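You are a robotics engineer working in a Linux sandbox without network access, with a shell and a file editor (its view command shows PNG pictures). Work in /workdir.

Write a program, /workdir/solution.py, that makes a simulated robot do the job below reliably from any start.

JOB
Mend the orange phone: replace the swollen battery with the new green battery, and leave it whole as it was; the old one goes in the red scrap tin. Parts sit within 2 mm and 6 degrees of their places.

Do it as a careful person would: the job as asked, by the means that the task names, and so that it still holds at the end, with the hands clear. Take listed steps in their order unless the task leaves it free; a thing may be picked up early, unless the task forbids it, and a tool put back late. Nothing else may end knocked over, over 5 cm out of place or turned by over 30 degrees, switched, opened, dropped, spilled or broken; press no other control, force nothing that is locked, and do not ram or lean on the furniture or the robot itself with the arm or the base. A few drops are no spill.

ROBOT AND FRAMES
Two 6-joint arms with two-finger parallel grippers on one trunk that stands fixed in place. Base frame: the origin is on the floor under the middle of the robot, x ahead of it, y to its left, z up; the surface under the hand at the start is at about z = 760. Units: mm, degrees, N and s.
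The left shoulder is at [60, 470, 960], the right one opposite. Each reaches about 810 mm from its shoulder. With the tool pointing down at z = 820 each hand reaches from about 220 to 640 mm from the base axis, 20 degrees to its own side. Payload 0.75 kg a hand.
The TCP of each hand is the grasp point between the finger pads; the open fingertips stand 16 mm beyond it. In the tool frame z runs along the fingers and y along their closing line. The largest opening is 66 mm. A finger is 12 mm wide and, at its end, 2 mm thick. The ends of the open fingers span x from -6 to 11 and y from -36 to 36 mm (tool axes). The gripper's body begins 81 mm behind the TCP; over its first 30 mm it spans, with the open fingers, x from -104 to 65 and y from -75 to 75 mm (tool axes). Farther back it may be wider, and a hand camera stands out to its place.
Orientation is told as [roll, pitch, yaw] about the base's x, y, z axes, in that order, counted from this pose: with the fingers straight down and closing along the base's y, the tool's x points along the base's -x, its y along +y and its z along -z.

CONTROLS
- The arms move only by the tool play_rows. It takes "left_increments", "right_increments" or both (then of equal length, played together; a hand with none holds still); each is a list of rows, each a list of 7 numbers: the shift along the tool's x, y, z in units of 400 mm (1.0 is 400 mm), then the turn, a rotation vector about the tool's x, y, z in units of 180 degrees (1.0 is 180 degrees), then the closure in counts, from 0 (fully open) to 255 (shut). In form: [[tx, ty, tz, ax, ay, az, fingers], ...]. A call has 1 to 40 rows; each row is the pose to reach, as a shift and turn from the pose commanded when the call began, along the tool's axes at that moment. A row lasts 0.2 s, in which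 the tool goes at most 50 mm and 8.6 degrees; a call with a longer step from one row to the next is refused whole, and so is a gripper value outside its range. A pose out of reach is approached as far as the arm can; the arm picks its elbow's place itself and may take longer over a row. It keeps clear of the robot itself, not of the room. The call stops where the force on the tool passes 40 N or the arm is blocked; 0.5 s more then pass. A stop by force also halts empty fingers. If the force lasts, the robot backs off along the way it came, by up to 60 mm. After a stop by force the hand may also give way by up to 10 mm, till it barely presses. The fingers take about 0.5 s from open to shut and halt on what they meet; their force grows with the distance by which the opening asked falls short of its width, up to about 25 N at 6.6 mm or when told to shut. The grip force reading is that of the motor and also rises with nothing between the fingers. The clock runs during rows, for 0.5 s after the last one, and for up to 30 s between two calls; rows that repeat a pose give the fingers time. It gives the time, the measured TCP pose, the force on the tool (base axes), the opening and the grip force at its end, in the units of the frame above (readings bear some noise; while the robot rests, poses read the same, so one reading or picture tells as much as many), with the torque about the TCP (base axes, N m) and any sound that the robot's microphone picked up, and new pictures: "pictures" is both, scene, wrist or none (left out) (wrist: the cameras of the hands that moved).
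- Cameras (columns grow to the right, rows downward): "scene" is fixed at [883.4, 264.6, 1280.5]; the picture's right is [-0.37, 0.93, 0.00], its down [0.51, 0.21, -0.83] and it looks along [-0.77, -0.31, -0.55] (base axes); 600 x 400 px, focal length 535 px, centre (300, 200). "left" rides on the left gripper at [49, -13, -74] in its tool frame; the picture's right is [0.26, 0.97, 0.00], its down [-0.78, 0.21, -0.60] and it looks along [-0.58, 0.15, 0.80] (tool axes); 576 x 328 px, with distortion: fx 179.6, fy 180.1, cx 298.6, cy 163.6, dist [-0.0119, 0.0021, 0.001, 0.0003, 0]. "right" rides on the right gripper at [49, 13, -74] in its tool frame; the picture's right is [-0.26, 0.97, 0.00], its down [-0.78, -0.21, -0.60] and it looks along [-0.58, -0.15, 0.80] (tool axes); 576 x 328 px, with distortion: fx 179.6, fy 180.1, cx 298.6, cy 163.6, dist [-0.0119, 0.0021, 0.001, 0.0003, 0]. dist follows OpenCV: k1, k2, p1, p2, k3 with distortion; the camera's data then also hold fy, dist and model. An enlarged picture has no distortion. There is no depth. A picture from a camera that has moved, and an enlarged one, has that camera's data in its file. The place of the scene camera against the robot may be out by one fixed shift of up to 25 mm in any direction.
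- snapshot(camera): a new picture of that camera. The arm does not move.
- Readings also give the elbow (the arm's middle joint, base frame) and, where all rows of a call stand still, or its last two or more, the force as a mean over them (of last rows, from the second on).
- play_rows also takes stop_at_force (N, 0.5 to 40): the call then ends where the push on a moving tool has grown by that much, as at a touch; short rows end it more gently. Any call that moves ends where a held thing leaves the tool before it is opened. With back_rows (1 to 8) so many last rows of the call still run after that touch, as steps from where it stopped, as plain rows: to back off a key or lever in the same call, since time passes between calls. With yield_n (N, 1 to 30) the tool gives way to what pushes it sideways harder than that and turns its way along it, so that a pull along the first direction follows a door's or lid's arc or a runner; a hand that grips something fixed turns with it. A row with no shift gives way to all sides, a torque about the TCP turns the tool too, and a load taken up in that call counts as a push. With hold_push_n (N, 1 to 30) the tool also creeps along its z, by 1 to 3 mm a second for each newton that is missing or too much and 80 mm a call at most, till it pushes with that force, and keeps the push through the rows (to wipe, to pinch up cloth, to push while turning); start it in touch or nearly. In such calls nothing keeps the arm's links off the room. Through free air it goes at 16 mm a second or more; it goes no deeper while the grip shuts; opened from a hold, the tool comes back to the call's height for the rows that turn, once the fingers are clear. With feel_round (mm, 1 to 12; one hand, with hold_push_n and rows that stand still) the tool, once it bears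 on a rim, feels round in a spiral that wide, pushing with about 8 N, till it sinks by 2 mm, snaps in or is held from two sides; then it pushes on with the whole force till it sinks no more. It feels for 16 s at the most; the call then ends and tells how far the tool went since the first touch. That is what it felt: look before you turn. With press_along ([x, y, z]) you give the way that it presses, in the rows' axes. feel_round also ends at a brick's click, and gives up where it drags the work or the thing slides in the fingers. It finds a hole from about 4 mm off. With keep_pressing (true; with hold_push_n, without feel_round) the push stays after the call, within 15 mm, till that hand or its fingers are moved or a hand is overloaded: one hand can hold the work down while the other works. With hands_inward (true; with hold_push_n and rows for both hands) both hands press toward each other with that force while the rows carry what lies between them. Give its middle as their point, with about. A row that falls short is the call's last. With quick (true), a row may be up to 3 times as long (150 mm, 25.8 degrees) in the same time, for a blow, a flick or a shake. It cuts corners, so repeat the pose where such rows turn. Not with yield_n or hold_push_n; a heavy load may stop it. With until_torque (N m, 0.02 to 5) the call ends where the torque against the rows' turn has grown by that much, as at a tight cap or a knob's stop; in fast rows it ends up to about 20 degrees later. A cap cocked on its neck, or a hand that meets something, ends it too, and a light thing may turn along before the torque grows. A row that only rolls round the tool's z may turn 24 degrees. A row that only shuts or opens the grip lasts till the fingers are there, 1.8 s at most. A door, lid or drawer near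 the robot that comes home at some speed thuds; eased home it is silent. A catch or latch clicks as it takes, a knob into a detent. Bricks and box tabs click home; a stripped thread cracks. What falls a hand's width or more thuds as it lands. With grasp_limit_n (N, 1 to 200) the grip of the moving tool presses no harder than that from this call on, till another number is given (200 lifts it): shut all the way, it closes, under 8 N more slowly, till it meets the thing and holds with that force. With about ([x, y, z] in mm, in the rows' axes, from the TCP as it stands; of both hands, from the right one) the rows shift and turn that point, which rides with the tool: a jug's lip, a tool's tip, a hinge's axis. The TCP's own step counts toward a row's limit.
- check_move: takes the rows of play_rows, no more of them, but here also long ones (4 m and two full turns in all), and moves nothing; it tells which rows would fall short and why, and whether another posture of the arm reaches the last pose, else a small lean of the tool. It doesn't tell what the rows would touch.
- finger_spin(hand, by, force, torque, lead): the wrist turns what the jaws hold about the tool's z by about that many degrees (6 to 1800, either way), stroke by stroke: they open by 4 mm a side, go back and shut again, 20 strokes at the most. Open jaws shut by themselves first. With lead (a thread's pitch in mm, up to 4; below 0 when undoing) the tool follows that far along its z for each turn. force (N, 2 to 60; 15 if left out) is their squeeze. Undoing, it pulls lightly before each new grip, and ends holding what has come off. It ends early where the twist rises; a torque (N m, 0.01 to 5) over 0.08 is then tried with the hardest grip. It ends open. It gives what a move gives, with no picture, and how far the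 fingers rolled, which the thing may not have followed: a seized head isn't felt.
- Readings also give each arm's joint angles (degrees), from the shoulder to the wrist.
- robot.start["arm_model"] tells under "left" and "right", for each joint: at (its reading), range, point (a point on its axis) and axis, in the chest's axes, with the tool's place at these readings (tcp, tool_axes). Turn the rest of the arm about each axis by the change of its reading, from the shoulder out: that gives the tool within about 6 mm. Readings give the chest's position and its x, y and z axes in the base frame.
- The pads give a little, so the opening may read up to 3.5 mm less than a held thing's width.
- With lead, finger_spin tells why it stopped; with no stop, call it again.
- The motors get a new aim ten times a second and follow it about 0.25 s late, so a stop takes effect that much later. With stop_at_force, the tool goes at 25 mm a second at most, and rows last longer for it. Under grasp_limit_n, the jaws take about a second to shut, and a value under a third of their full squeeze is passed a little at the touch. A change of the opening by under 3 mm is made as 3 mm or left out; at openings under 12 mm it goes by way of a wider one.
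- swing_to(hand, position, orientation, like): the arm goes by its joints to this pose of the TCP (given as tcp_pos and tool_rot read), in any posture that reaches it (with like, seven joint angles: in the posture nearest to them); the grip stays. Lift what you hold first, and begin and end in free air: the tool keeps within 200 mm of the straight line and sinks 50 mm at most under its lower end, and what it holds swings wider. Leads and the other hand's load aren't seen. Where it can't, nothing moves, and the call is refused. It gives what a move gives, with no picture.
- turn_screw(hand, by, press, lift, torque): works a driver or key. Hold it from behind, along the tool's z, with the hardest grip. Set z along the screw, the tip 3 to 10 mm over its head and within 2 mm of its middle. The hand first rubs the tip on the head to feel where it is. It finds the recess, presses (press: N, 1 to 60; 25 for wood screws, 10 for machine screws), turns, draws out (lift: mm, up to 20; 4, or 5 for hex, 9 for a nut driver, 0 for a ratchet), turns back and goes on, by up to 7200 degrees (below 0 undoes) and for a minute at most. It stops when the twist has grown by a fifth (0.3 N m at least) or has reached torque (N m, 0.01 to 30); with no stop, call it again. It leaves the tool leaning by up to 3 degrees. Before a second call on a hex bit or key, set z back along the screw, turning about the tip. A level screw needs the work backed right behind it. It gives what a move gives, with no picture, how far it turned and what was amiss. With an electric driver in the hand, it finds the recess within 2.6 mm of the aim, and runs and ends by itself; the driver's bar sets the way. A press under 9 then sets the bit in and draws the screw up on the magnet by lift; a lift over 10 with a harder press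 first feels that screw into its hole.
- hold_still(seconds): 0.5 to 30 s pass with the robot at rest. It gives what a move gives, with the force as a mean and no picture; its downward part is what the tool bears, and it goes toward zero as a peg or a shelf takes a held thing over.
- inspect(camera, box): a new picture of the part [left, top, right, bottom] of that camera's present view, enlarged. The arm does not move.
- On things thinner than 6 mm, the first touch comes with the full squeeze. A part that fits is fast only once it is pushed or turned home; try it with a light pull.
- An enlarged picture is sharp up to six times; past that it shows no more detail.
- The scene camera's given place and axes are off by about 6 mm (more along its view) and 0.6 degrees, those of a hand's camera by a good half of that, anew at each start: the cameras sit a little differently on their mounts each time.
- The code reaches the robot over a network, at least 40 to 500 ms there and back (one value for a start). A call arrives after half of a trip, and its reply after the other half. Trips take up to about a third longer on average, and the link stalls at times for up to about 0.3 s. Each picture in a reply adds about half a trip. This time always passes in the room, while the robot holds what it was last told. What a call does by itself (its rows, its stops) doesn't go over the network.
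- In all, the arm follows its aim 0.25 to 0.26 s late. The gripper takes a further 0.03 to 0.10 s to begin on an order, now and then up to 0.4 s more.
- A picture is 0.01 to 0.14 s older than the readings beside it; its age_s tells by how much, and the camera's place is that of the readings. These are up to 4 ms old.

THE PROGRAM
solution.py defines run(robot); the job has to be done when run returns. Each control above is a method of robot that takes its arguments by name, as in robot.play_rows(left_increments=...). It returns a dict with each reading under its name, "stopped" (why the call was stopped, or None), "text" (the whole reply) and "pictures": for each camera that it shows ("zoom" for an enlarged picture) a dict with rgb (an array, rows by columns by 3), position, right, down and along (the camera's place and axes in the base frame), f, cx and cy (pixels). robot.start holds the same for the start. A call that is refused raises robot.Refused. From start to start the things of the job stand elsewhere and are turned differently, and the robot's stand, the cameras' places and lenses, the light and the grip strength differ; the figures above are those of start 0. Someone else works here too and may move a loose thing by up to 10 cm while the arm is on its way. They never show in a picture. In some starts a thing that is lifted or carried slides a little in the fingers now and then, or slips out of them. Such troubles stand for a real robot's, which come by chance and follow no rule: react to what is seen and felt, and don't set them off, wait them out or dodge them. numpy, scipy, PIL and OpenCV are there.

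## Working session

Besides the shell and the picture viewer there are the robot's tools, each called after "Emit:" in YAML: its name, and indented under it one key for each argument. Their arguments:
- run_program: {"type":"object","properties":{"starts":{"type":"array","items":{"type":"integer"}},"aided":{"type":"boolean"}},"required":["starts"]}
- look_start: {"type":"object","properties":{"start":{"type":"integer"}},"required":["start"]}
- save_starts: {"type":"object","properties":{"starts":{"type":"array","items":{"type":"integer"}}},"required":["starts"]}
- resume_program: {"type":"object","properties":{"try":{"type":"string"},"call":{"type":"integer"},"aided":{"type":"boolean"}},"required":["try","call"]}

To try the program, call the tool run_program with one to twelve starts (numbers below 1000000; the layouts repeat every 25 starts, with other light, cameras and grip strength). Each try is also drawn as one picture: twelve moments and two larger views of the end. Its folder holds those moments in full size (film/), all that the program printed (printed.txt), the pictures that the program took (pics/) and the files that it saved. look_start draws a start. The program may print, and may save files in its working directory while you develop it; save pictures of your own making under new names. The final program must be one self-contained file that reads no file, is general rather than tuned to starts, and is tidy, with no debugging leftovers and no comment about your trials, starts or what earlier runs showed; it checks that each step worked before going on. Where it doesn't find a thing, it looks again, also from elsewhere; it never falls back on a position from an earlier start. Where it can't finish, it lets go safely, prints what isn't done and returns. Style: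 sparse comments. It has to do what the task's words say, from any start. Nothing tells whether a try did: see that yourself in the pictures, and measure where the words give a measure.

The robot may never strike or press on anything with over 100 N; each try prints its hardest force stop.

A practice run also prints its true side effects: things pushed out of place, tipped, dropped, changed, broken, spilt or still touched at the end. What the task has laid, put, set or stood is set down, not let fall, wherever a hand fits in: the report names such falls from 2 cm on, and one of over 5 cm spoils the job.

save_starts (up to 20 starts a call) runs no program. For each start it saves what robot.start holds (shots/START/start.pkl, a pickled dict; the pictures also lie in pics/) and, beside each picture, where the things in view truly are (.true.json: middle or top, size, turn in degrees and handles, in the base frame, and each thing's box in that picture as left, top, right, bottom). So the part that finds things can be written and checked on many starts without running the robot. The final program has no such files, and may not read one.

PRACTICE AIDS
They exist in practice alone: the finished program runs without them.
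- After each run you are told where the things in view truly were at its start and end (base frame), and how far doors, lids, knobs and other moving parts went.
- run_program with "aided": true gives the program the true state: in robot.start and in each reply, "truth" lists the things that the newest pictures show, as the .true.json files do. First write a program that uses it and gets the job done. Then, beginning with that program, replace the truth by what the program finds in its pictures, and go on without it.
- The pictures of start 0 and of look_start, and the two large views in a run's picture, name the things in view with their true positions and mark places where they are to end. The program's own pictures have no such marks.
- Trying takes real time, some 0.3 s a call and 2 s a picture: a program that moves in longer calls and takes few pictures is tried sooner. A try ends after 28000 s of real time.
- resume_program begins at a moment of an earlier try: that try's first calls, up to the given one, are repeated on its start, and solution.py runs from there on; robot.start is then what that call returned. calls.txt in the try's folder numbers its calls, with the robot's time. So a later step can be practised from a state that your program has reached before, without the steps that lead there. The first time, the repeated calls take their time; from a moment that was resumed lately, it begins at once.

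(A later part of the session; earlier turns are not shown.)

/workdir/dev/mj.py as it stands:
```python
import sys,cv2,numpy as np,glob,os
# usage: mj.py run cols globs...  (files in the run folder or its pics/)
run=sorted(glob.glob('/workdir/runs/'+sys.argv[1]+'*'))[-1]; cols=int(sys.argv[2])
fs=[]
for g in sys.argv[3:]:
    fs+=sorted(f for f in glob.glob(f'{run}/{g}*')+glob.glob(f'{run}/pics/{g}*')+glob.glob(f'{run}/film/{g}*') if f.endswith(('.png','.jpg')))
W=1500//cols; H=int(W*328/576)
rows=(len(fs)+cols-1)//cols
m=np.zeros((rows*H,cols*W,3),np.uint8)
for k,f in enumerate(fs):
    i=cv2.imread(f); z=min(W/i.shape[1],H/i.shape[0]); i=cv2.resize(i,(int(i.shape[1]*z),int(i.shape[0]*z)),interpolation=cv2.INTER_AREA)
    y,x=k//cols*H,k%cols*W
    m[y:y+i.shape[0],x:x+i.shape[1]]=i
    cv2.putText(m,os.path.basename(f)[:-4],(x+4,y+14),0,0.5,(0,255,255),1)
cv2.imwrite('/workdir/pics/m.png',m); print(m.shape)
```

Emit:
run_program:
  starts: [110,111,112,113,114,116]
  aided: true

```text
start 110: the program ran to its end; ended at 540 s after 367 calls; force stops 0; side effects: none; picture: runs/046_start110/film.png
truly, at the start (base frame, mm): orange phone middle [422.0, 70.0, 767.0], turned -136.0 degrees; new green battery middle [393.0, -68.0, 779.0], turned -70.0 degrees; orange battery door middle [411.0, 81.0, 772.0], turned -136.0 degrees; red scrap tin top [433.0, 219.0, 764.0], turned -81.0 degrees; red scrap tin middle [433.0, 219.0, 771.0], turned -81.0 degrees; battery rest middle [393.0, -68.0, 768.0], turned -70.0 degrees; scrap tray middle [610.0, 210.0, 775.0], turned -87.0 degrees; scrap circuit board middle [613.0, 155.0, 765.0], turned -87.0 degrees; scrap circuit board middle [610.0, 211.0, 765.0], turned -87.0 degrees; scrap circuit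 board middle [607.0, 267.0, 765.0], turned -87.0 degrees; flat screwdriver middle [612.0, -74.0, 765.0], turned 4.0 degrees; star screwdriver middle [612.0, -102.0, 765.0], turned 1.0 degrees; cross-head screwdriver middle [612.0, -130.0, 765.0], turned -2.0 degrees; plastic pry tool middle [610.0, -35.0, 762.0], turned 2.0 degrees
truly, at the end (base frame, mm): orange phone middle [422.0, 65.0, 767.0], turned -136.0 degrees; orange battery door middle [412.0, 76.0, 772.0], turned -137.0 degrees; swollen battery middle [435.0, 218.0, 767.0], turned 100.0 degrees; red scrap tin top [433.0, 219.0, 764.0], turned -81.0 degrees; red scrap tin middle [433.0, 219.0, 771.0], turned -81.0 degrees; battery rest middle [393.0, -68.0, 768.0], turned -70.0 degrees; scrap circuit board middle [607.0, 267.0, 765.0], turned -87.0 degrees; scrap tray middle [610.0, 210.0, 775.0], turned -87.0 degrees; scrap circuit board middle [610.0, 211.0, 765.0], turned -87.0 degrees; cleaning brush middle [620.0, -195.0, 768.0], turned 0.0 degrees; cross-head screwdriver middle [612.0, -130.0, 765.0], turned -2.0 degrees; scrap circuit board middle [613.0, 155.0, 765.0], turned -87.0 degrees; black test lead plug middle [595.0, -474.0, 797.0], turned -90.0 degrees; star screwdriver middle [612.0, -102.0, 765.0], turned 1.0 degrees; small steel dish middle [650.0, -275.0, 774.0], turned -90.0 degrees; flat screwdriver middle [612.0, -74.0, 765.0], turned 4.0 degrees
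truly, parts that move: kitchen scale tare button slides from 0 (shut) to 2 (open) mm: -0 at the start, -0 to -0 on the way, -0 at the end
Trouble: injected drop of the new battery
Trouble: injected drop of the new battery
Trouble: injected drop of the door
Done.

start 111: the program ran to its end; ended at 711 s after 587 calls; force stops 0; side effects: none; picture: runs/046_start111/film.png
truly, at the start (base frame, mm): orange phone middle [343.0, 28.0, 767.0], turned -82.0 degrees; new green battery middle [438.0, -92.0, 779.0], turned -102.0 degrees; orange battery door middle [328.0, 25.0, 772.0], turned -82.0 degrees; red scrap tin top [387.0, 179.0, 764.0], turned -176.0 degrees; red scrap tin middle [387.0, 179.0, 771.0], turned -176.0 degrees; scrap tray middle [610.0, 210.0, 775.0], turned -87.0 degrees; scrap circuit board middle [607.0, 267.0, 765.0], turned -87.0 degrees; scrap circuit board middle [610.0, 211.0, 765.0], turned -87.0 degrees; scrap circuit board middle [613.0, 155.0, 765.0], turned -87.0 degrees; battery rest middle [438.0, -92.0, 768.0], turned -102.0 degrees; plastic pry tool middle [610.0, -35.0, 762.0], turned 2.0 degrees; flat screwdriver middle [612.0, -74.0, 765.0], turned 4.0 degrees; star screwdriver middle [612.0, -102.0, 765.0], turned 1.0 degrees; cross-head screwdriver middle [612.0, -130.0, 765.0], turned -2.0 degrees; kitchen scale tare button middle [764.0, 145.0, 779.0], slid to -0.0 (shut 0.0, open 2.0)
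truly, at the end (base frame, mm): orange phone middle [344.0, 25.0, 767.0], turned -82.0 degrees; orange battery door middle [329.0, 23.0, 772.0], turned -81.0 degrees; swollen battery middle [387.0, 178.0, 767.0], turned 124.0 degrees; red scrap tin top [387.0, 179.0, 764.0], turned -176.0 degrees; red scrap tin middle [387.0, 179.0, 771.0], turned -176.0 degrees; battery rest middle [476.0, -26.0, 768.0], turned -69.0 degrees; scrap circuit board middle [607.0, 267.0, 765.0], turned -87.0 degrees; cleaning brush middle [620.0, -195.0, 768.0], turned 0.0 degrees; scrap tray middle [610.0, 210.0, 775.0], turned -87.0 degrees; scrap circuit board middle [610.0, 211.0, 765.0], turned -87.0 degrees; cross-head screwdriver middle [612.0, -130.0, 765.0], turned -2.0 degrees; star screwdriver middle [612.0, -102.0, 765.0], turned 1.0 degrees; scrap circuit board middle [613.0, 155.0, 765.0], turned -87.0 degrees; black test lead plug middle [595.0, -474.0, 797.0], turned -90.0 degrees; small steel dish middle [650.0, -275.0, 774.0], turned -90.0 degrees; flat screwdriver middle [612.0, -74.0, 765.0], turned 4.0 degrees
truly, parts that move: kitchen scale tare button slides from 0 (shut) to 2 (open) mm: -0 at the start, -0 to -0 on the way, -0 at the end
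Trouble: injected drop of the door
Trouble: injected drop of the door
Trouble: injected drop of the new battery
Trouble: injected drop of the new battery
Trouble: injected drop of the door
Trouble: injected drop of the door
Trouble: the fingers do not get to the door
Trouble: the door does not line up
Done.

start 112: the program ran to its end; ended at 710 s after 483 calls; force stops 0; side effects: none; picture: runs/046_start112/film.png
truly, at the start (base frame, mm): orange phone middle [419.0, 60.0, 767.0], turned -68.0 degrees; new green battery middle [393.0, -43.0, 779.0], turned -67.0 degrees; orange battery door middle [405.0, 54.0, 772.0], turned -68.0 degrees; red scrap tin top [410.0, 190.0, 764.0], turned 164.0 degrees; battery rest middle [393.0, -43.0, 768.0], turned -67.0 degrees; red scrap tin middle [410.0, 190.0, 771.0], turned 164.0 degrees; flat screwdriver middle [612.0, -74.0, 765.0], turned 4.0 degrees; star screwdriver middle [612.0, -102.0, 765.0], turned 1.0 degrees; cross-head screwdriver middle [612.0, -130.0, 765.0], turned -2.0 degrees; plastic pry tool middle [610.0, -35.0, 762.0], turned 2.0 degrees; cleaning brush middle [620.0, -195.0, 768.0], turned 0.0 degrees; scrap tray middle [610.0, 210.0, 775.0], turned -87.0 degrees; scrap circuit board middle [613.0, 155.0, 765.0], turned -87.0 degrees; scrap circuit board middle [610.0, 211.0, 765.0], turned -87.0 degrees; scrap circuit board middle [607.0, 267.0, 765.0], turned -87.0 degrees; small steel dish middle [650.0, -275.0, 774.0], turned -90.0 degrees
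truly, at the end (base frame, mm): orange phone middle [341.0, 55.0, 767.0], turned 172.0 degrees; new green battery middle [393.0, -43.0, 779.0], turned -67.0 degrees; orange battery door middle [346.0, 68.0, 774.0], turned 173.0 degrees; red scrap tin top [410.0, 190.0, 764.0], turned 164.0 degrees; red scrap tin middle [410.0, 190.0, 771.0], turned 164.0 degrees; battery rest middle [393.0, -43.0, 768.0], turned -67.0 degrees; scrap tray middle [610.0, 210.0, 775.0], turned -87.0 degrees; scrap circuit board middle [610.0, 211.0, 765.0], turned -87.0 degrees; scrap circuit board middle [607.0, 267.0, 765.0], turned -87.0 degrees; cleaning brush middle [620.0, -195.0, 768.0], turned 0.0 degrees; scrap circuit board middle [613.0, 155.0, 765.0], turned -87.0 degrees; cross-head screwdriver middle [612.0, -130.0, 765.0], turned -2.0 degrees; black test lead plug middle [595.0, -474.0, 797.0], turned -90.0 degrees; small steel dish middle [650.0, -275.0, 774.0], turned -90.0 degrees; red test lead plug middle [595.0, -506.0, 797.0], turned -90.0 degrees; black test lead middle [660.0, -382.0, 765.0]
truly, parts that move: kitchen scale tare button slides from 0 (shut) to 2 (open) mm: -0 at the start, -0 to -0 on the way, -0 at the end
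Trouble: injected drop of the phone
Trouble: stopped in row 6 (left hand): the held thing left the tool; the commanded pose is now the measured one
Trouble: the door did not come loose
Trouble: the door did not come loose
Trouble: the door did not come loose
Trouble: the door did not come loose
Trouble: the door did not come loose
Trouble: the door did not come loose
Trouble: the door did not come loose
Not done: take off the door, put the swollen battery in the tin, fit the new battery, refit the door, put the phone back

start 113: the program ran to its end; ended at 511 s after 323 calls; force stops 0; side effects: none; picture: runs/046_start113/film.png
truly, at the start (base frame, mm): orange phone middle [416.0, 51.0, 767.0], turned -75.0 degrees; new green battery middle [458.0, -59.0, 779.0], turned -68.0 degrees; orange battery door middle [401.0, 47.0, 772.0], turned -75.0 degrees; red scrap tin top [452.0, 196.0, 764.0], turned 21.0 degrees; red scrap tin middle [452.0, 196.0, 771.0], turned 21.0 degrees; battery rest middle [458.0, -59.0, 768.0], turned -68.0 degrees; star screwdriver middle [612.0, -102.0, 765.0], turned 1.0 degrees; flat screwdriver middle [612.0, -74.0, 765.0], turned 4.0 degrees; cross-head screwdriver middle [612.0, -130.0, 765.0], turned -2.0 degrees; scrap tray middle [610.0, 210.0, 775.0], turned -87.0 degrees; scrap circuit board middle [607.0, 267.0, 765.0], turned -87.0 degrees; scrap circuit board middle [610.0, 211.0, 765.0], turned -87.0 degrees; scrap circuit board middle [613.0, 155.0, 765.0], turned -87.0 degrees; plastic pry tool middle [610.0, -35.0, 762.0], turned 2.0 degrees; cleaning brush middle [620.0, -195.0, 768.0], turned 0.0 degrees; small steel dish middle [650.0, -275.0, 774.0], turned -90.0 degrees
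truly, at the end (base frame, mm): orange phone middle [343.0, -11.0, 767.0], turned -179.0 degrees; new green battery middle [459.0, -58.0, 779.0], turned -69.0 degrees; orange battery door middle [384.0, -24.0, 769.0], turned -174.0 degrees; swollen battery middle [343.0, -1.0, 769.0], turned -179.0 degrees; red scrap tin top [452.0, 196.0, 764.0], turned 21.0 degrees; red scrap tin middle [452.0, 196.0, 771.0], turned 21.0 degrees; battery rest middle [459.0, -58.0, 768.0], turned -69.0 degrees; cross-head screwdriver middle [612.0, -130.0, 765.0], turned -2.0 degrees; scrap tray middle [610.0, 210.0, 775.0], turned -87.0 degrees; scrap circuit board middle [610.0, 211.0, 765.0], turned -87.0 degrees; scrap circuit board middle [607.0, 267.0, 765.0], turned -87.0 degrees; cleaning brush middle [620.0, -195.0, 768.0], turned 0.0 degrees; star screwdriver middle [612.0, -102.0, 765.0], turned 1.0 degrees; scrap circuit board middle [613.0, 155.0, 765.0], turned -87.0 degrees; flat screwdriver middle [612.0, -74.0, 765.0], turned 4.0 degrees; small steel dish middle [650.0, -275.0, 774.0], turned -90.0 degrees
truly, parts that move: kitchen scale tare button slides from 0 (shut) to 2 (open) mm: -0 at the start, -0 to -0 on the way, -0 at the end
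Trouble: injected drop of the phone
Trouble: the door did not come loose
Trouble: injected drop of the door
Trouble: injected drop of the door
Trouble: the right hand cannot reach there
Trouble: the door is not where it was
Trouble: the fingers do not get to the door
Trouble: the fingers do not get to the door
Trouble: the fingers do not get to the door
Not done: take off the door, put the swollen battery in the tin, fit the new battery, refit the door, put the phone back

start 114: the program ran to its end; ended at 776 s after 540 calls; force stops 0; side effects: none; picture: runs/046_start114/film.png
truly, at the start (base frame, mm): orange phone middle [395.0, 55.0, 767.0], turned -80.0 degrees; new green battery middle [382.0, -97.0, 779.0], turned -101.0 degrees; orange battery door middle [380.0, 52.0, 772.0], turned -80.0 degrees; red scrap tin top [461.0, 210.0, 764.0], turned -101.0 degrees; battery rest middle [382.0, -97.0, 768.0], turned -101.0 degrees; red scrap tin middle [461.0, 210.0, 771.0], turned -101.0 degrees; cross-head screwdriver middle [612.0, -130.0, 765.0], turned -2.0 degrees; star screwdriver middle [612.0, -102.0, 765.0], turned 1.0 degrees; flat screwdriver middle [612.0, -74.0, 765.0], turned 4.0 degrees; cleaning brush middle [620.0, -195.0, 768.0], turned 0.0 degrees; plastic pry tool middle [610.0, -35.0, 762.0], turned 2.0 degrees; scrap tray middle [610.0, 210.0, 775.0], turned -87.0 degrees; scrap circuit board middle [610.0, 211.0, 765.0], turned -87.0 degrees; scrap circuit board middle [613.0, 155.0, 765.0], turned -87.0 degrees; scrap circuit board middle [607.0, 267.0, 765.0], turned -87.0 degrees; small steel dish middle [650.0, -275.0, 774.0], turned -90.0 degrees
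truly, at the end (base frame, mm): orange phone middle [397.0, 53.0, 767.0], turned -80.0 degrees; orange battery door middle [382.0, 50.0, 772.0], turned -80.0 degrees; swollen battery middle [460.0, 209.0, 767.0], turned 109.0 degrees; red scrap tin top [461.0, 210.0, 764.0], turned -101.0 degrees; red scrap tin middle [461.0, 210.0, 771.0], turned -101.0 degrees; battery rest middle [382.0, -97.0, 768.0], turned -101.0 degrees; scrap tray middle [610.0, 210.0, 775.0], turned -87.0 degrees; scrap circuit board middle [610.0, 211.0, 765.0], turned -87.0 degrees; scrap circuit board middle [607.0, 267.0, 765.0], turned -87.0 degrees; cleaning brush middle [620.0, -195.0, 768.0], turned 0.0 degrees; scrap circuit board middle [613.0, 155.0, 765.0], turned -87.0 degrees; cross-head screwdriver middle [612.0, -130.0, 765.0], turned -2.0 degrees; black test lead plug middle [595.0, -474.0, 797.0], turned -90.0 degrees; star screwdriver middle [612.0, -102.0, 765.0], turned 1.0 degrees; small steel dish middle [650.0, -275.0, 774.0], turned -90.0 degrees; flat screwdriver middle [612.0, -74.0, 765.0], turned 4.0 degrees
truly, parts that move: kitchen scale tare button slides from 0 (shut) to 2 (open) mm: -0 at the start, -0 to -0 on the way, -0 at the end
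Trouble: injected drop of the phone
Trouble: injected drop of the door
Trouble: injected drop of the new battery
Trouble: the left hand cannot reach there
Trouble: the new battery is not where it was
Trouble: injected drop of the door
Trouble: the door lies elsewhere
Trouble: injected drop of the door
Trouble: the fingers do not get to the door
Trouble: the fingers do not get to the door
Done.

start 116: the program ran to its end; ended at 696 s after 482 calls; force stops 0; side effects: none; picture: runs/046_start116/film.png
truly, at the start (base frame, mm): orange phone middle [467.0, 67.0, 767.0], turned -94.0 degrees; new green battery middle [444.0, -80.0, 779.0], turned -80.0 degrees; orange battery door middle [452.0, 68.0, 772.0], turned -94.0 degrees; red scrap tin top [519.0, 204.0, 764.0], turned 116.0 degrees; battery rest middle [444.0, -80.0, 768.0], turned -80.0 degrees; red scrap tin middle [519.0, 204.0, 771.0], turned 116.0 degrees; cross-head screwdriver middle [712.0, -130.0, 765.0], turned -2.0 degrees; star screwdriver middle [712.0, -102.0, 765.0], turned 1.0 degrees; flat screwdriver middle [712.0, -74.0, 765.0], turned 4.0 degrees
truly, at the end (base frame, mm): orange phone middle [468.0, 66.0, 767.0], turned -94.0 degrees; orange battery door middle [453.0, 67.0, 772.0], turned -93.0 degrees; swollen battery middle [524.0, 203.0, 767.0], turned 146.0 degrees; red scrap tin top [520.0, 203.0, 764.0], turned 116.0 degrees; red scrap tin middle [520.0, 203.0, 771.0], turned 116.0 degrees; battery rest middle [444.0, -80.0, 768.0], turned -80.0 degrees
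truly, parts that move: kitchen scale tare button slides from 0 (shut) to 2 (open) mm: -0 at the start, -0 to -0 on the way, -0 at the end
Trouble: injected drop of the door
Trouble: the fingers do not get to the door
Trouble: injected drop of the door
Trouble: injected drop of the swollen battery
Trouble: injected drop of the new battery
Trouble: injected drop of the door
Trouble: injected drop of the door
Trouble: the left hand cannot reach there
Done.
```

```bash
cd /workdir && grep -A400 "== take off" runs/046_start112/log.txt | grep -v -E "settled|zoom" | cut -c1-200 | head -75
```

```text
== take off the door  (call 15, t 28.3)
   truth: phone [419, 60, 767] y22 t0 | new [393, -43, 779] y23 t0 | door [405, 54, 772] y22 t0
CHECKPOINT steptakedoor 15
   phone to [320. 70. 760. 0. 0. -90.]
   fetch phone left [0. 0. 2.5 0. 0. 0. ] 0.26
   #18 left wide phone at [420.9 62.6 760.8 -0.3 0. 24.4] tip [-2.2 0.6 44.5 0.7 0.3 -3.2] [[0.92, 0.9]]
   left skew [-1.9 -0.3 -0. ] lift -0.65
DROPPED phone
Trouble: injected drop of the phone
   at call 39 [('left', array([352.3,  66. , 799.7]), 0.0, array([-0.7,  1.1, -0.1])), ('right', array([ 299.4, -279.7,  965.2]), 65.9, array([2.5, 2.1, 0.1]))]
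   truth: phone [346, 60, 767] y-56 t0 | new [393, -43, 779] y23 t0 | door [338, 72, 772] y-56 t0
   phone to [320. 70. 760. 0. 0. -90.]
   fetch phone left [ 0. 0. 3.4 0. 10. 0. ] 0.15
   #48 left wide phone at [349.7 64.3 761.1 0.4 -0.6 -53.4] tip [ 1.2 3.4 46.6 -0.4 10.7 0. ] [[0.95, 0.92]]
   left skew [-2. 0.4 -0. ] lift -1.83
#60 t89.8 left at [350.5  63.5 801.7] lag [ 0.   0.  -1.8] F [-3.3  1.7  0.1] q [54.9 48.6 60.8 -1.1 82.2  1.9] aim [0. 0. 0. 0. 0. 0.] open 0.0 ['stopped in row 6 (left hand): the held thing left the
Trouble: stopped in row 6 (left hand): the held thing left the tool; the commanded pose is now the measured one
   at call 60 [('left', array([350.5,  63.5, 801.7]), 0.0, array([-3.3,  1.7,  0.1])), ('right', array([ 299.4, -279.8,  965.2]), 65.9, array([ 0.1, -0.2,  0. ]))]
   truth: phone [350, 61, 767] y-55 t0 | new [393, -43, 779] y23 t0 | door [342, 73, 772] y-55 t0
   phone to [320. 70. 760. 0. 0. -90.]
   fetch phone left [ 0. 0. 3.4 0. -10. 0. ] 0.2
   #69 left wide phone at [351.4 65.1 757.6 -0.7 -0.4 -52.5] tip [ 2.6 -2.9 51.5 0.8 -9.7 -1.2] [[0.85, 0.86]]
   left skew [-0.8 -1. -0. ] lift 0.05
   #84 left held phone at [319.4 68.8 799.3 0.4 -0.3 -90.2] tip [ 0. -0.2 3.9 -0. -10.2 -0.3] 0.95
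   left lowered 6 [ 1.1 -1.2 11.9 -0.4 -0.3 0.2] F [-1.7 3. 7.2]
   #96 left wide phone at [321.5 70.2 759.1 -0.1 0.1 -89.7] tip [ 2.1 -0. 59.9 0.9 -11.2 -0.9] [[0.84, 0.82]]
   left skew [-1.4 -1.1 0. ] lift 0.93
   #100 right wide phone at [321.6 67.2 763.8 -0. 0.6 -94.8] tip [28.9 2.3 40.8 -0.1 30.9 5.2] [[0.93, 0.9]]
   right skew [-0.6 -1. 0. ] lift -3.44
   #121 left wide phone at [318. 64.7 760.3 -0.1 -1. -89.4] tip [ -8.5 4.5 56.7 -0.5 20.6 175.4] [[0.96, 0.91]]
   left skew [-1. -1.3 -0. ] lift 0.73
   pull -0.18 [-0.2 -0.1 -8.3] holder [319.1 35.7 763.8] [ 1.7 2.6 19.8] 0
   pull -0.08 [ 0.4 -1.5 -10.8] holder [319. 35.7 763.8] [ 2. 3.1 20.3] 0
   pull -0.1 [-0. 0.1 -8.5] holder [319. 35.7 763.8] [ 2. 2.3 19.8] 0
   pull -0.1 [-0.2 0.4 -7.9] holder [319. 35.7 763.8] [ 2.1 3. 19.7] 0
   pull 0.02 [ 0.4 0.4 -11.8] holder [319.1 35.6 763.8] [ 1.7 1.4 20.8] 0
   pull 0.02 [ 0. 0.6 -11.1] holder [319.1 35.6 763.8] [ 1.3 2.1 20.5] 0
   pull 0.02 [ -0.5 1. -11.6] holder [319.1 35.6 763.8] [ 1.8 1.8 21.2] 0
   pull 0.85 [ -0.2 1.5 -14.3] holder [319.6 35.2 764. ] [ 1.2 0.1 22. ] 0
   pull 0.85 [ 0.2 1.3 -13.2] holder [319.6 35.2 764. ] [ 1.4 0. 22. ] 0
   pull 1.23 [ -1.8 2.6 -15.7] holder [319.8 35.5 764. ] [ 1.2 -0.3 22.2] 0
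   pull 1.33 [ 0.1 1.9 -15.3] holder [319.9 35.4 764. ] [ 0.9 -0.5 22.6] 0
   pull 1.23 [ -0.8 2.3 -14.5] holder [319.9 35.4 764. ] [ 1.4 0.1 21.6] 0
   pull 1.37 [ 0.1 2.2 -14.7] holder [320.3 34.8 764.2] [ 0.8 -0.6 22.3] 0
   pull 1.57 [ -0.4 2.6 -17.2] holder [320.3 34.8 764.2] [ 0.9 -1. 22.8] 0
   pull 1.57 [ 0. 2.8 -16.2] holder [320.5 34.7 764.2] [ 0.6 -1.2 22.8] 0
   pull 1.67 [ -0.8 3.9 -17.2] holder [320.6 34.6 764.2] [ 0.3 -1.8 22.7] 0
Trouble: the door did not come loose
   at call 147 [('left', array([319.7,  70.2, 771.3]), 47.0, array([ -0.8,   3.9, -17.2])), ('right', array([320.6,  34.6, 764.2]), 47.5, array([ 0.3, -1.8, 22.7]))]
   truth: phone [320, 62, 768] y268 t1 | new [393, -43, 779] y23 t0 | door [321, 77, 773] y269 t1
   #160 right wide phone at [323. 63. 760. 0.3 0.4 -94.7] tip [30.2 -1.1 45.8 -0.3 30.8 4.9] [[0.93, 0.91]]
   right skew [-0.6 -0.2 0. ] lift -3.51
   #174 left wide phone at [319.8 63.4 759.9 -0.1 -0.5 -91.6] tip [ -6.3 2.7 56.7 -0.3 20.9 175.9] [[0.96, 0.9]]
   left skew [-0.9 -1.5 -0. ] lift 0.85
   pull 0.0 [ 0.3 0.5 -6.3] holder [319.8 34. 763. ] [ 0.9 0. 23.6] 0
   pull 0.0 [ 0.7 -0.2 -6. ] holder [319.6 34. 763. ] [ 1.1 1.5 23.6] 0
   pull 0.0 [ 1. -0.7 -5.6] holder [319.8 34. 763. ] [ 1.6 1.4 23.5] 0
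   pull 0.02 [ 0.1 1.4 -9.7] holder [319.8 34. 763. ] [ 0.2 -0.8 24.2] 0
   pull 0.02 [-0.5 1.4 -9.5] holder [319.8 34. 763. ] [ 0.2 0.2 23.8] 0
   pull 0.1 [ -0.3 0.3 -11.7] holder [319.6 34. 763. ] [ 0.9 0.3 23.8] 0
   pull 0.1 [ 0.1 0.4 -10.6] holder [319.6 34. 763. ] [ 1. 0.5 23.7] 0
   pull 0.33 [ -0.1 0.8 -14.6] holder [320.1 33.9 763.1] [ 0.5 -0.4 23.4] 0
   pull 0.33 [ -0.2 0.8 -13.9] holder [320. 33.9 763.1] [ 0.6 0.2 23.1] 0
   pull 0.72 [ -0.8 2.2 -15.8] holder [320.4 33.6 763.2] [ 0.1 -0.7 24.3] 0
   pull 0.74 [ -1. 2.3 -15.4] holder [320.5 33.6 763.2] [ 0.7 -0.3 23.9] 0
   pull 1.33 [ -0.2 2.1 -15.7] holder [321.2 33.4 763.1] [ 0.7 -0.9 24. ] 0
   pull 1.67 [ -0.4 3.1 -16. ] holder [321.5 33.3 763.2] [ 0.5 -1. 24.3] 0
   pull 1.67 [ -1.3 3.1 -17. ] holder [321.6 33.2 763.2] [ 0.4 -2. 24.9] 0
   pull 1.89 [ -0. 1.5 -17.1] holder [322.2 32.5 763.6] [ 0.5 -0.9 25.5] 0
   pull 2.49 [ -2.1 3.6 -17.8] holder [322.4 32.1 763.7] [-0.6 -2.7 26.6] 0
Trouble: the door did not come loose
   at call 202 [('left', array([322.3,  67.8, 773. ]), 47.0, array([ -2.1,   3.6, -17.8])), ('right', array([322.4,  32.1, 763.7]), 47.5, array([-0.6, -2.7, 26.6]))]
   truth: phone [323, 60, 769] y266 t2 | new [393, -43, 779] y23 t0 | door [324, 75, 774] y267 t2
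   #215 right wide phone at [325. 61.1 760. 0.1 0.2 -96.6] tip [30.2 -1.2 45.9 0.2 31.3 4.7] [[0.93, 0.91]]
   right skew [-0.7 -0.1 0. ] lift -3.49
```

```bash
cd /workdir && grep -A400 "== take off" runs/046_start113/log.txt | grep -v -E "settled|   pull" | cut -c1-190 | awk '/DROPPED door/{c++} c>=1' | head -90
```

```text
DROPPED door
Trouble: injected drop of the door
   at call 170 [('left', array([357. ,  -5.4, 800.7]), 0.0, array([ 2.5, -3.4, -1.6])), ('right', array([ 300.2, -218.4,  966.6]), 65.9, array([ 0.3,  0.3, -1.9]))]
   truth: phone [343, -20, 767] y267 t0 | new [458, -59, 779] y22 t0 | door [355, -1, 772] y266 t8
   fetch door right [ -8. 0. 0.7 0. 0. 180. ] 0.38
   #179 right wide door at [ 351. -8.4 767.6 -0.7 -0.5 -100.3] tip [ -6.1 5.3 38.5 -1.1 -0.4 -168.9] [[0.85, 1.0]]
   #180 right zoom door at [ 351. -8.5 767.6 -5.6 -1.1 -100.2] tip [ -5.8 2. 38.8 -6. -0. -168.9] 0.98
   #182 right zoom door at [ 349.4 -8.7 767.7 -5.6 -1.5 -100.1] tip [ -9.6 2.4 13.9 -0.1 -0.4 -179.9] 0.99
   #195 right zoom door at [ 349.9 -10. 767.8 -5.6 -1.5 -100.3] tip [ -8.3 -1.3 -1. 0. 0.2 -179.9] 1.0
   #203 right zoom door at [ 349.8 -9.6 767.5 -5.3 -1.4 -100.3] tip [ -8.2 -0.1 1.6 0.3 0.1 -180. ] 1.0
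   #205 right zoom door at [ 350.2 -9.9 767.6 -5.2 -1.5 -100.2] tip [ -8. -0.1 -0.5 0.4 0. 179.9] 1.0
DROPPED door
Trouble: injected drop of the door
   at call 210 [('left', array([301.4, 219.8, 964.8]), 65.9, array([ 2.2, -2.3, -0.3])), ('right', array([352.6, -43.8, 797.6]), 0.0, array([ 3.4,  4.9, -1.2]))]
   truth: phone [343, -20, 767] y267 t0 | new [458, -59, 779] y22 t0 | door [371, -44, 771] y-89 t21 | old [343, -10, 769] y267 t0
   fetch door right [ -8. 0. 1.6 0. 10. 180. ] 0.19
   #219 right wide door at [365. -53.9 763.2 -0.2 0. -95.9] tip [ -9.5 -12. 44.2 -0.4 10.1 175.2] [[0.85, 0.62], [0.84, 0.61]]
   #220 right zoom door at [366.9 -53.8 765. -18.3 1.3 -95.4] tip [-10.3 -26.2 35.7 -18.8 9.2 171.3] 0.92
   #224 right zoom door at [367. -53.1 764.9 -19.2 -1.2 -95.6] tip [ -7.4 -1. 9.5 -0.7 7.8 -178.9] 0.9
Trouble: the right hand cannot reach there
   at call 224 [('left', array([301.4, 219.8, 964.8]), 65.9, array([ 2.2, -2.9, -0.6])), ('right', array([370. , -45.8, 774.1]), 58.9, array([ 5. ,  4.7, -2. ]))]
   truth: phone [343, -20, 767] y267 t0 | new [458, -59, 779] y22 t0 | door [371, -44, 771] y-89 t21 | old [343, -10, 769] y267 t0
   #229 right wide door at [366.2 -52.2 764.2 -0.1 -0.4 -96.2] tip [ -7.2 1.9 63.3 0. -10.3 -179.7] [[0.83, 0.56]]
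   #230 right zoom door at [367.2 -53.1 767. -20.1 1. -95.7] tip [ -9.5 -19.8 56.9 -20.2 -8.4 -177.1] 0.85
   draw clear [50. 70. -7.]
   right lowered 5 [ 0.8 1.4 6.1 0.4 -0.2 -0. ] F [ 0.3 -1.5 13.5]
   drawn [422.7 34.4 760.3] [-5.3 -7.7 2.5]
   #244 right wide door NOT FOUND []
Trouble: the door is not where it was
   at call 244 [('left', array([301.4, 220. , 964.8]), 65.9, array([ 2.4, -2.2,  0.1])), ('right', array([425.7,  37.7, 809.6]), 65.6, array([-0.1, -0.2, -1.7]))]
   truth: phone [342, -19, 767] y268 t0 | new [458, -59, 779] y22 t0 | door [376, -38, 770] y-89 t18 | old [343, -9, 769] y268 t0
   #246 scene door MOVED to [377.4 -52.3 769.4 0.1 0.7 -90.3] from [417.2 16.9 760. 0. 0. -95.7] 0
   fetch door right [ -8. 0. 1.6 0. -10. 180. ] 2.76
   #248 right wide door at [374.4 -46.2 757.5 -0.1 0. -96. ] tip [ -4.3 -5.7 50.1 0. -10. -174.3] [[0.79, 0.77], [0.67, 0.45]]
   #249 right zoom door at [373.3 -48.8 766. -16.4 0.6 -95.6] tip [ -7.6 -16.2 38.5 -16.3 -7.6 -172.2] 0.82
   #252 right zoom door at [374.2 -49.1 765.7 -16.8 -1.1 -95.7] tip [ -8.9 0.2 13.3 -0.5 -12. -179.5] 0.88
   #255 right zoom door at [373.3 -48.9 765. -16.8 -1.2 -95.7] tip [ -9. 1. 7.4 -0.1 -10.6 179.9] 0.9
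   #257 right zoom door at [373.3 -49.2 765. -16.8 -1.3 -95.6] tip [ -9.9 0.9 6.1 -0.2 -10.6 180. ] 0.89
Trouble: the fingers do not get to the door
   at call 257 [('left', array([301.4, 220. , 964.8]), 65.9, array([ 2.8, -2.2, -0.3])), ('right', array([376.9, -39.5, 770.4]), 57.8, array([ 1.2, -1.7, 13.3]))]
   truth: phone [342, -19, 767] y268 t0 | new [458, -58, 779] y21 t0 | door [376, -38, 770] y-89 t18 | old [343, -9, 769] y268 t0
   #262 left wide door at [382.5 -51.9 762.6 0. -0.3 -85.6] tip [-12.6 -6.6 63.5 -0. 29. 169.6] [[0.87, 0.69], [0.65, 0.51]]
   #263 left zoom door at [382.4 -51.8 767.3 -15.7 -0.3 -85.8] tip [-12.5 -22.3 54.8 -17.2 25.1 161.9] 0.82
   draw clear [30. 60. -7.3]
   left lowered 8 [ 0.4 -0. 8.5 -0.4 -0.2 -0.5] F [ 0. 2. 12.6]
   drawn [413.7 24. 763.9] [ 3.6 -3.2 -1.9]
   #280 left wide door at [391.4 -46.1 772.2 -0.7 0.2 -83.9] tip [-67.4 30.4 39.3 -1.7 29.3 166.4] [[0.74, 0.78]]
   #281 left zoom door at [390.3 -46.7 768.4 -16.3 0.1 -83.7] tip [-67.8 18.9 50.2 -18.3 24.5 158.7] 0.86
   fetch door left [ -8. 0. 3.2 0. 30. 180. ] 11.19
   #284 left wide door at [387.6 -45. 773.8 -1. 0.1 -84.4] tip [ -5.7 3.7 41.3 17.3 28.5 -170.9] [[0.86, 0.67]]
   #285 left zoom door at [386.4 -45.1 769.3 -16.8 -0.2 -84.1] tip [ -5.4 -7.9 45.4 -0.8 29.3 -180. ] 0.88
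   #287 left zoom door at [386.7 -44.9 769.8 -17. -0.8 -83.9] tip [ -9. 0.7 13.5 -0.4 28.9 179.8] 0.85
   #290 left zoom door at [387.6 -45.1 769.6 -16.8 -0.3 -83.9] tip [ -9.4 1.6 6.5 0.5 31. -179.5] 0.85
Trouble: the fingers do not get to the door
   at call 290 [('left', array([389.9, -35.3, 775.4]), 57.5, array([-1.5,  5.4, 14. ])), ('right', array([ 300.3, -220.1,  965.3]), 65.6, array([2.7, 2.5, 0. ]))]
   truth: phone [342, -14, 767] y270 t0 | new [459, -58, 779] y21 t0 | door [379, -30, 769] y-87 t18 | old [342, -4, 769] y270 t0
   #295 left wide door at [386.1 -43.5 763.1 -0. -0.2 -83.5] tip [ -6.3 2.4 67.1 -0.4 29.3 179.1] [[0.85, 0.75], [0.61, 0.52], [0.59, 0.51]]
   #296 left zoom door at [385.9 -43.3 766.1 -16.1 -0.3 -83.6] tip [ -6.1 -15.2 62.4 -18.6 27.8 170.5] 0.88
   draw clear [30. 50. -6.1]
   left lowered 4 [ 1.7 0.2 9.1 -0. -0.1 0.4] F [-2.5 4.1 6.3]
   drawn [419.3 22.7 765.1] [ 3.6 -3.1 -2.7]
   #308 left wide door at [396.1 -39. 769.8 -0.8 0.4 -80.8] tip [-56.2 33.3 43.3 -1.7 29.7 176. ] [[0.79, 0.71]]
   #309 left zoom door at [395.2 -39.5 767.3 -16.5 -0.3 -80.6] tip [-55.9 20.5 54. -19.2 26.7 167.6] 0.88
   fetch door left [ -8. 0. 3.2 0. 30. 180. ] 7.01
   #312 left wide door at [393. -39.2 774. -0.9 0.2 -81.3] tip [ -8.9 1.4 37.7 17.9 28.4 -170.6] [[0.85, 0.66]]
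   #313 left zoom door at [391.7 -39.1 769.5 -17. -1. -80.9] tip [ -7.7 -9.3 41.4 -0.4 28.5 -179.5] 0.87
   #316 left zoom door at [392. -38.7 769.7 -17. -0.5 -81. ] tip [ -7.4 1.1 11.5 -0.2 30.6 179.4] 0.85
   #319 left zoom door at [392.6 -38.7 769.4 -16.8 -0.6 -80.8] tip [ -8.1 2.1 6.8 0.5 30.3 -179.3] 0.85
   #321 left zoom door at [392.7 -38.9 769.4 -16.9 -0.2 -80.7] tip [ -8.3 2.1 6.7 0.3 30.6 -179.6] 0.86
Trouble: the fingers do not get to the door
   at call 321 [('left', array([395.3, -30. , 775.2]), 58.1, array([-2.1,  5.7,  9.2])), ('right', array([ 300.3, -220.2,  965.3]), 65.6, array([ 2.2,  3.2, -1.3]))]
   truth: phone [343, -11, 767] y-89 t0 | new [459, -58, 779] y21 t0 | door [384, -24, 769] y-84 t18 | old [343, -1, 769] y-89 t0
Not done: take off the door, put the swollen battery in the tin, fit the new battery, refit the door, put the phone back
```

```bash
cd /workdir && for d in runs/04[3456]_*; do echo "$(basename $d): $(awk '/== take off/{f=1} /== put the sw/{f=0} f&&/   pull /{print}' $d/log.txt | sed 's/\[/ /g;s/\]/ /g' | awk '{printf "%s/%s ", $5,$13}' | cut -c1-170)"; done; grep -A900 "== take off" runs/046_start112/log.txt | grep -E "zoom phone|heard|Trouble|truth|HEARD" | cut -c1-260 | sed -n '12,200p' | grep -v "right zoom" | cut -c1-250 | head -70
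```

```text
043_start10: -2.8/0 -5.7/0 -2.6/-1 
043_start11: -7./0 -10.2/0 -11.9/0 -9.3/0 -10.3/0 -13.3/0 -12.5/0 -13.8/0 -12.9/0 -13.7/0 -1.4/-1 
043_start15: 0.1/0 -1.4/0 -1.6/0 -1.9/0 -1.8/0 -1.7/0 -2.2/0 -1.8/0 
043_start17: 0.3/0 -1.6/-1 
043_start18: -8.5/0 -10.2/0 -10.3/0 -3.1/-1 
043_start19: -1.8/-1 
043_start21: -11.4/0 -2.3/-1 
043_start22: 0.1/0 -1.4/0 -4.3/0 -2./-1 
043_start24: -5.4/0 -7.9/0 -11.9/0 -2.2/-1 
044_start24: -0.4/0 -1.5/0 -6.7/0 -4.4/0 -1.4/-1 
044_start3: -4.7/0 -7.8/0 -8.4/0 -9.2/0 -11.7/0 -11.6/0 -2./-1 
045_start100: -6.7/0 -6.1/0 -11.2/0 -7.1/0 -9.6/0 -12.1/0 -2.6/-1 
045_start101: -2.7/0 -2.8/0 -1.6/-1 
045_start102: -2.4/-1 
045_start103: -5.4/0 -12.7/0 -12.5/0 -12.8/0 -12.8/0 -13./0 -13.2/0 -15.5/0 -15.8/0 -2.2/-1 
045_start104: -2.6/-1 
045_start105: -9.6/0 -5.4/0 -9.9/0 -12./0 -10.3/0 -1.9/-1 
045_start106: -3./0 -7.1/0 -8.3/0 -8.8/0 -11./0 -13.5/0 -13.5/0 -11.1/0 -14.4/0 -15.6/0 -14.9/0 -15.4/0 -3.1/-1 
045_start107: -3./-1 
045_start108: -3.6/-1 
045_start109: -3.4/0 -8.1/0 -7.3/0 -7.8/0 -13./0 -13.1/0 -11./0 -13.5/0 -12.4/0 -13.5/0 -14.7/0 -14.6/0 -14.9/0 -0.7/-1 
046_start110: -2.2/-1 
046_start111: -1.9/-1 
046_start112: -8.3/0 -10.8/0 -8.5/0 -7.9/0 -11.8/0 -11.1/0 -11.6/0 -14.3/0 -13.2/0 -15.7/0 -15.3/0 -14.5/0 -14.7/0 -17.2/0 -16.2/0 -17.2/0 -6.3/0 -6./0 -5.6/0 -9.7/0 -9.5/0 -11.7/0 -10
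046_start113: 0.3/0 -1./0 -4.6/0 -3.2/0 -4.7/0 -5.2/0 -7.4/0 -5.9/0 -6.1/0 -5.9/0 -8.2/0 -14.2/0 -15.7/0 -15.9/0 -16.2/0 -16.5/0 -1.1/0 -1.7/0 -2.2/0 -1.9/0 -2.1/0 -2.8/0 -2./0 
046_start114: -8.2/0 -2.4/-1 
046_start116: -2.7/-1 
Trouble: stopped in row 6 (left hand): the held thing left the tool; the commanded pose is now the measured one
   truth: phone [350, 61, 767] y-55 t0 | new [393, -43, 779] y23 t0 | door [342, 73, 772] y-55 t0
   #70 left zoom phone at [350.9 65.2 758. -1.9 -0.1 -52.4] tip [ 2.6 -3.6 51.1 2. -10. -1.4] 0.96
   #73 left zoom phone at [351.8 65.3 759.8 0.2 0.3 -52.6] tip [ 0. 1.5 22. -0.2 -10.5 0.4] 0.97
   #79 left zoom phone at [351.6 65. 759.2 0.1 0.2 -52.5] tip [ -0.1 0.6 3.9 0. -10. -0.3] 0.96
   #81 left zoom phone at [352.1 65.4 759.3 0.1 0.3 -52.6] tip [ -0.2 -0.1 3.9 0.1 -10. -0.3] 0.89
   #97 left zoom phone at [321.4 70.2 759.1 -0.1 0.7 -89.6] tip [ 1.5 0.1 59.9 0.8 -11.7 -0.9] 0.92
   #122 left zoom phone at [317.9 64.5 760.3 -0.2 -0.4 -89.6] tip [ -9.3 4.4 56.7 -0.7 21.2 175.4] 0.99
   #125 left zoom phone at [317.2 64.9 759.6 -0.1 -0. -89.8] tip [ -8.2 -0. 18.3 0.4 20.7 -179.6] 0.94
   #128 left zoom phone at [318.3 63.7 759.9 -0.1 -0.2 -89.9] tip [ -8.6 -0.4 9.6 -0.1 20.6 -179.8] 0.97
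   #130 left zoom phone at [317.8 63.7 760. -0.2 -0.3 -89.7] tip [ -8.2 0.1 9.7 0. 20.7 179.9] 0.95
Trouble: the door did not come loose
   truth: phone [320, 62, 768] y268 t1 | new [393, -43, 779] y23 t0 | door [321, 77, 773] y269 t1
   #175 left zoom phone at [319.8 63.2 759.9 -0.2 -0.2 -91.6] tip [ -6.8 2.6 56.6 -0.4 21.2 175.9] 1.0
   #178 left zoom phone at [319.7 62.3 760.1 -0.1 0.2 -92. ] tip [ -8.7 -0.3 21.1 0. 21.3 -179.6] 0.95
   #183 left zoom phone at [319.5 62. 760.1 -0.1 0.1 -92. ] tip [ -7.8 0.4 10.4 0. 21.1 179.9] 0.94
   #185 left zoom phone at [319.7 62. 760.1 -0.1 0.1 -92. ] tip [ -7.8 0. 10.3 -0. 21. 179.8] 0.99
Trouble: the door did not come loose
   truth: phone [323, 60, 769] y266 t2 | new [393, -43, 779] y23 t0 | door [324, 75, 774] y267 t2
   #228 left zoom phone at [320.9 61.8 760.4 0.3 0.3 -93.7] tip [ -7.4 3.1 55.2 0.2 21.6 175.9] 1.0
   #231 left zoom phone at [320.7 61.3 759.9 0. 0.1 -93.8] tip [ -8.9 -0.8 20.6 0.2 20.9 -179.7] 0.95
   #236 left zoom phone at [320.1 60.7 759.6 -0.1 -0.1 -93.9] tip [ -8.3 0.8 10.2 -0.1 20.8 179.9] 0.93
   #238 left zoom phone at [320.7 60.7 759.5 -0.2 -0.2 -93.9] tip [ -8.3 0.1 10.2 -0.3 20.7 179.8] 0.95
Trouble: the door did not come loose
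   truth: phone [324, 59, 769] y265 t2 | new [393, -43, 779] y23 t0 | door [326, 74, 774] y265 t2
   #281 left zoom phone at [324.9 61.7 759.8 -0.1 -0. -93.8] tip [ -6.3 3.7 56.4 -0.2 21.2 175.7] 1.0
   #284 left zoom phone at [324.9 60.6 760. -0. -0. -94.1] tip [ -9. -1.3 21.1 -0.2 21. -179.6] 0.94
   #290 left zoom phone at [325.1 60.6 760. -0.1 -0.1 -94.2] tip [ -8. 0.4 10.9 -0.2 20.9 -179.9] 0.95
   #292 left zoom phone at [324.9 60.2 760.1 -0.2 -0.1 -94.1] tip [ -8. 0.1 10.9 -0.2 21. -179.9] 0.98
Trouble: the door did not come loose
   truth: phone [330, 58, 770] y264 t3 | new [393, -43, 779] y23 t0 | door [332, 74, 775] y265 t3
   #334 left zoom phone at [331. 60.6 759.7 0.3 -0.2 -93.9] tip [ -7. 3.9 56.5 -0. 21.3 176. ] 0.99
   #338 left zoom phone at [330.7 59.5 760. -0.1 0.1 -94.2] tip [ -8.6 0.7 20.3 -0.2 21.2 -179.6] 0.96
   #348 left zoom phone at [330.8 59.7 759.9 -0.1 0. -94.2] tip [ -7.8 0. 10.3 -0.2 20.8 179.7] 0.94
   #350 left zoom phone at [330.7 59.6 760.1 -0.2 -0. -94.2] tip [ -7.8 0.1 10.3 -0.2 20.9 179.7] 0.96
Trouble: the door did not come loose
   truth: phone [333, 57, 769] y264 t2 | new [393, -43, 779] y23 t0 | door [335, 73, 774] y264 t2
   #394 left zoom phone at [332.9 61.5 760.2 -0.2 0.1 -95.7] tip [ -6.3 2.8 56.2 -0.3 21.4 176.1] 1.0
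   #397 left zoom phone at [332.7 60.3 759.9 -0. 0.2 -96. ] tip [ -8.6 -1.2 21.4 0.1 21.4 -179.7] 0.94
   #400 left zoom phone at [332.7 60. 759.9 -0.1 0. -96. ] tip [ -8.5 0.1 9.5 0.1 20.7 179.9] 0.95
   #402 left zoom phone at [333.1 59.7 759.9 -0.2 -0.1 -96.1] tip [ -8.3 0. 9.5 -0.2 20.6 179.8] 0.99
Trouble: the door did not come loose
   truth: phone [337, 58, 769] y262 t2 | new [393, -43, 779] y23 t0 | door [339, 74, 774] y263 t2
   #446 left zoom phone at [336.8 59.9 759.9 0. 0. -96.2] tip [ -8.1 2.7 55.9 -0. 21.4 176.2] 1.0
   #449 left zoom phone at [337.1 58.3 760.8 -0. 0. -96.5] tip [ -9.5 -0.7 19.6 0.1 21. -179.4] 0.98
   #454 left zoom phone at [336.2 58.2 760.3 -0. -0.2 -96.5] tip [ -8.1 1. 10.3 -0.4 20.7 179.4] 0.99
   #456 left zoom phone at [337.2 58.3 760.2 -0.1 -0.4 -96.4] tip [ -8. 0. 10.2 -0.5 20.3 179.4] 0.97
Trouble: the door did not come loose
   truth: phone [340, 56, 769] y262 t2 | new [393, -43, 779] y23 t0 | door [342, 71, 774] y262 t2
#474 t688.6 left at [344.   59.4 784.7] lag [ 1.9 -3.5  8. ] F [0.4 0.7 0.7] q [ 47.9  33.1  97.8  27.5  37.9 111.1] aim [ 0.   0.7  0.2 -0.6 -0.   0.4] open 47.0 ['heard: pop']
```

```bash
cd /workdir && tail -32 runs/046_start112/log.txt | cut -c1-220; python3 dev/mj.py 046_start113 2 fit230 fit257 fit281 fit290 fit309 fit321
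```

```text
   right settled 3 [-0.8 -0.5 -0.4] [0.3 0.1 0.4] F [0.9 0.1 1. ]
   #439 right zoom phone at [ 339.9 59.1 759.6 0.1 -0.1 -100.5] tip [28.7 -0.5 3.7 -0.2 32.4 0.4] 0.98
   #441 right zoom phone at [ 340.2 59.4 759.4 0.2 -0.1 -100.2] tip [28.7 -0.4 3.4 -0.3 32.5 -0.3] 0.92
   #445 left wide phone at [336.9 60.1 759.9 -0.1 -0.6 -96.1] tip [ -7.4 2.6 56. -0.1 20.8 176.1] [[0.96, 0.91]]
   #446 left zoom phone at [336.8 59.9 759.9 0. 0. -96.2] tip [ -8.1 2.7 55.9 -0. 21.4 176.2] 1.0
   left skew [-1. -1.3 -0. ] lift 0.73
   left settled 1 [-0. 0.2 0.5] [-0. 0.1 0.3] F [ 0.8 -0.5 1. ]
   #449 left zoom phone at [337.1 58.3 760.8 -0. 0. -96.5] tip [ -9.5 -0.7 19.6 0.1 21. -179.4] 0.98
   left settled 4 [-0.1 -0.1 -0.5] [ 0. -0.4 -0.4] F [-1.8 1.1 1.2]
   #454 left zoom phone at [336.2 58.2 760.3 -0. -0.2 -96.5] tip [ -8.1 1. 10.3 -0.4 20.7 179.4] 0.99
   #456 left zoom phone at [337.2 58.3 760.2 -0.1 -0.4 -96.4] tip [ -8. 0. 10.2 -0.5 20.3 179.4] 0.97
   pull -0.08 [ 1.1 -0.9 -6.1] holder [335. 30.7 762.7] [ 0.5 -0.1 20.5] 0
   pull -0.08 [ 0.3 0.1 -7.6] holder [335. 30.7 762.7] [ 0.3 0. 21. ] 0
   pull -0.08 [ 0.7 -0.9 -6.9] holder [334.9 30.7 762.7] [ 0.7 0.9 20. ] 0
   pull -0.07 [ 0.9 -0.1 -10.4] holder [335. 30.7 762.7] [-0. -1. 20.8] 0
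   pull -0.07 [ 0.2 0.7 -10.8] holder [335. 30.7 762.7] [ 0.3 -0.2 20.8] 0
   pull -0.07 [ 0.3 -0.8 -12.8] holder [334.8 30.7 762.7] [ 0.7 0.1 20.8] 0
   pull -0.07 [ 0. 0.3 -12.7] holder [334.8 30.7 762.7] [ 0.7 0.2 20.4] 0
   pull 0.59 [ 0.6 0.6 -14.5] holder [336.4 29.8 763. ] [ 0.1 -1. 20.3] 0
   pull 0.59 [ 1.1 -0.7 -13.3] holder [336.4 29.8 763. ] [ 0.2 -0.6 19.3] 0
   pull 0.77 [ -0.3 0.5 -15. ] holder [336.5 29.8 763. ] [-0.3 -1.4 22.2] 0
   pull 0.77 [ 0.1 0.9 -16.1] holder [336.5 29.8 763. ] [-0.8 -1.6 23.4] 0
   pull 1.37 [ -0.3 1.5 -16.8] holder [336.6 29.8 763.1] [-0.8 -2. 24. ] 0
   pull 1.37 [ 0.4 0.7 -16.2] holder [336.7 29.7 763.1] [ 0.1 -1.2 23.5] 0
   pull 1.92 [ 0.8 1.4 -16.7] holder [337.4 29.3 763.4] [-0.8 -3.1 24. ] 0
   pull 1.92 [ 0.8 1.4 -15.4] holder [337.5 29.3 763.4] [-0.1 -2.4 23.7] 0
   pull 2.4 [ -0.8 2.5 -18.1] holder [337.6 29.2 763.6] [-0.7 -3.1 24. ] 0
Trouble: the door did not come loose
   at call 473 [('left', array([340.6,  64.6, 772.7]), 47.0, array([ -0.8,   2.5, -18.1])), ('right', array([337.6,  29.2, 763.6]), 47.5, array([-0.7, -3.1, 24. ]))]
   truth: phone [340, 56, 769] y262 t2 | new [393, -43, 779] y23 t0 | door [342, 71, 774] y262 t2
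#474 t688.6 left at [344.   59.4 784.7] lag [ 1.9 -3.5  8. ] F [0.4 0.7 0.7] q [ 47.9  33.1  97.8  27.5  37.9 111.1] aim [ 0.   0.7  0.2 -0.6 -0.   0.4] open 47.0 ['heard: pop']
Not done: take off the door, put the swollen battery in the tin, fit the new battery, refit the door, put the phone back
(1281, 1500, 3)
```

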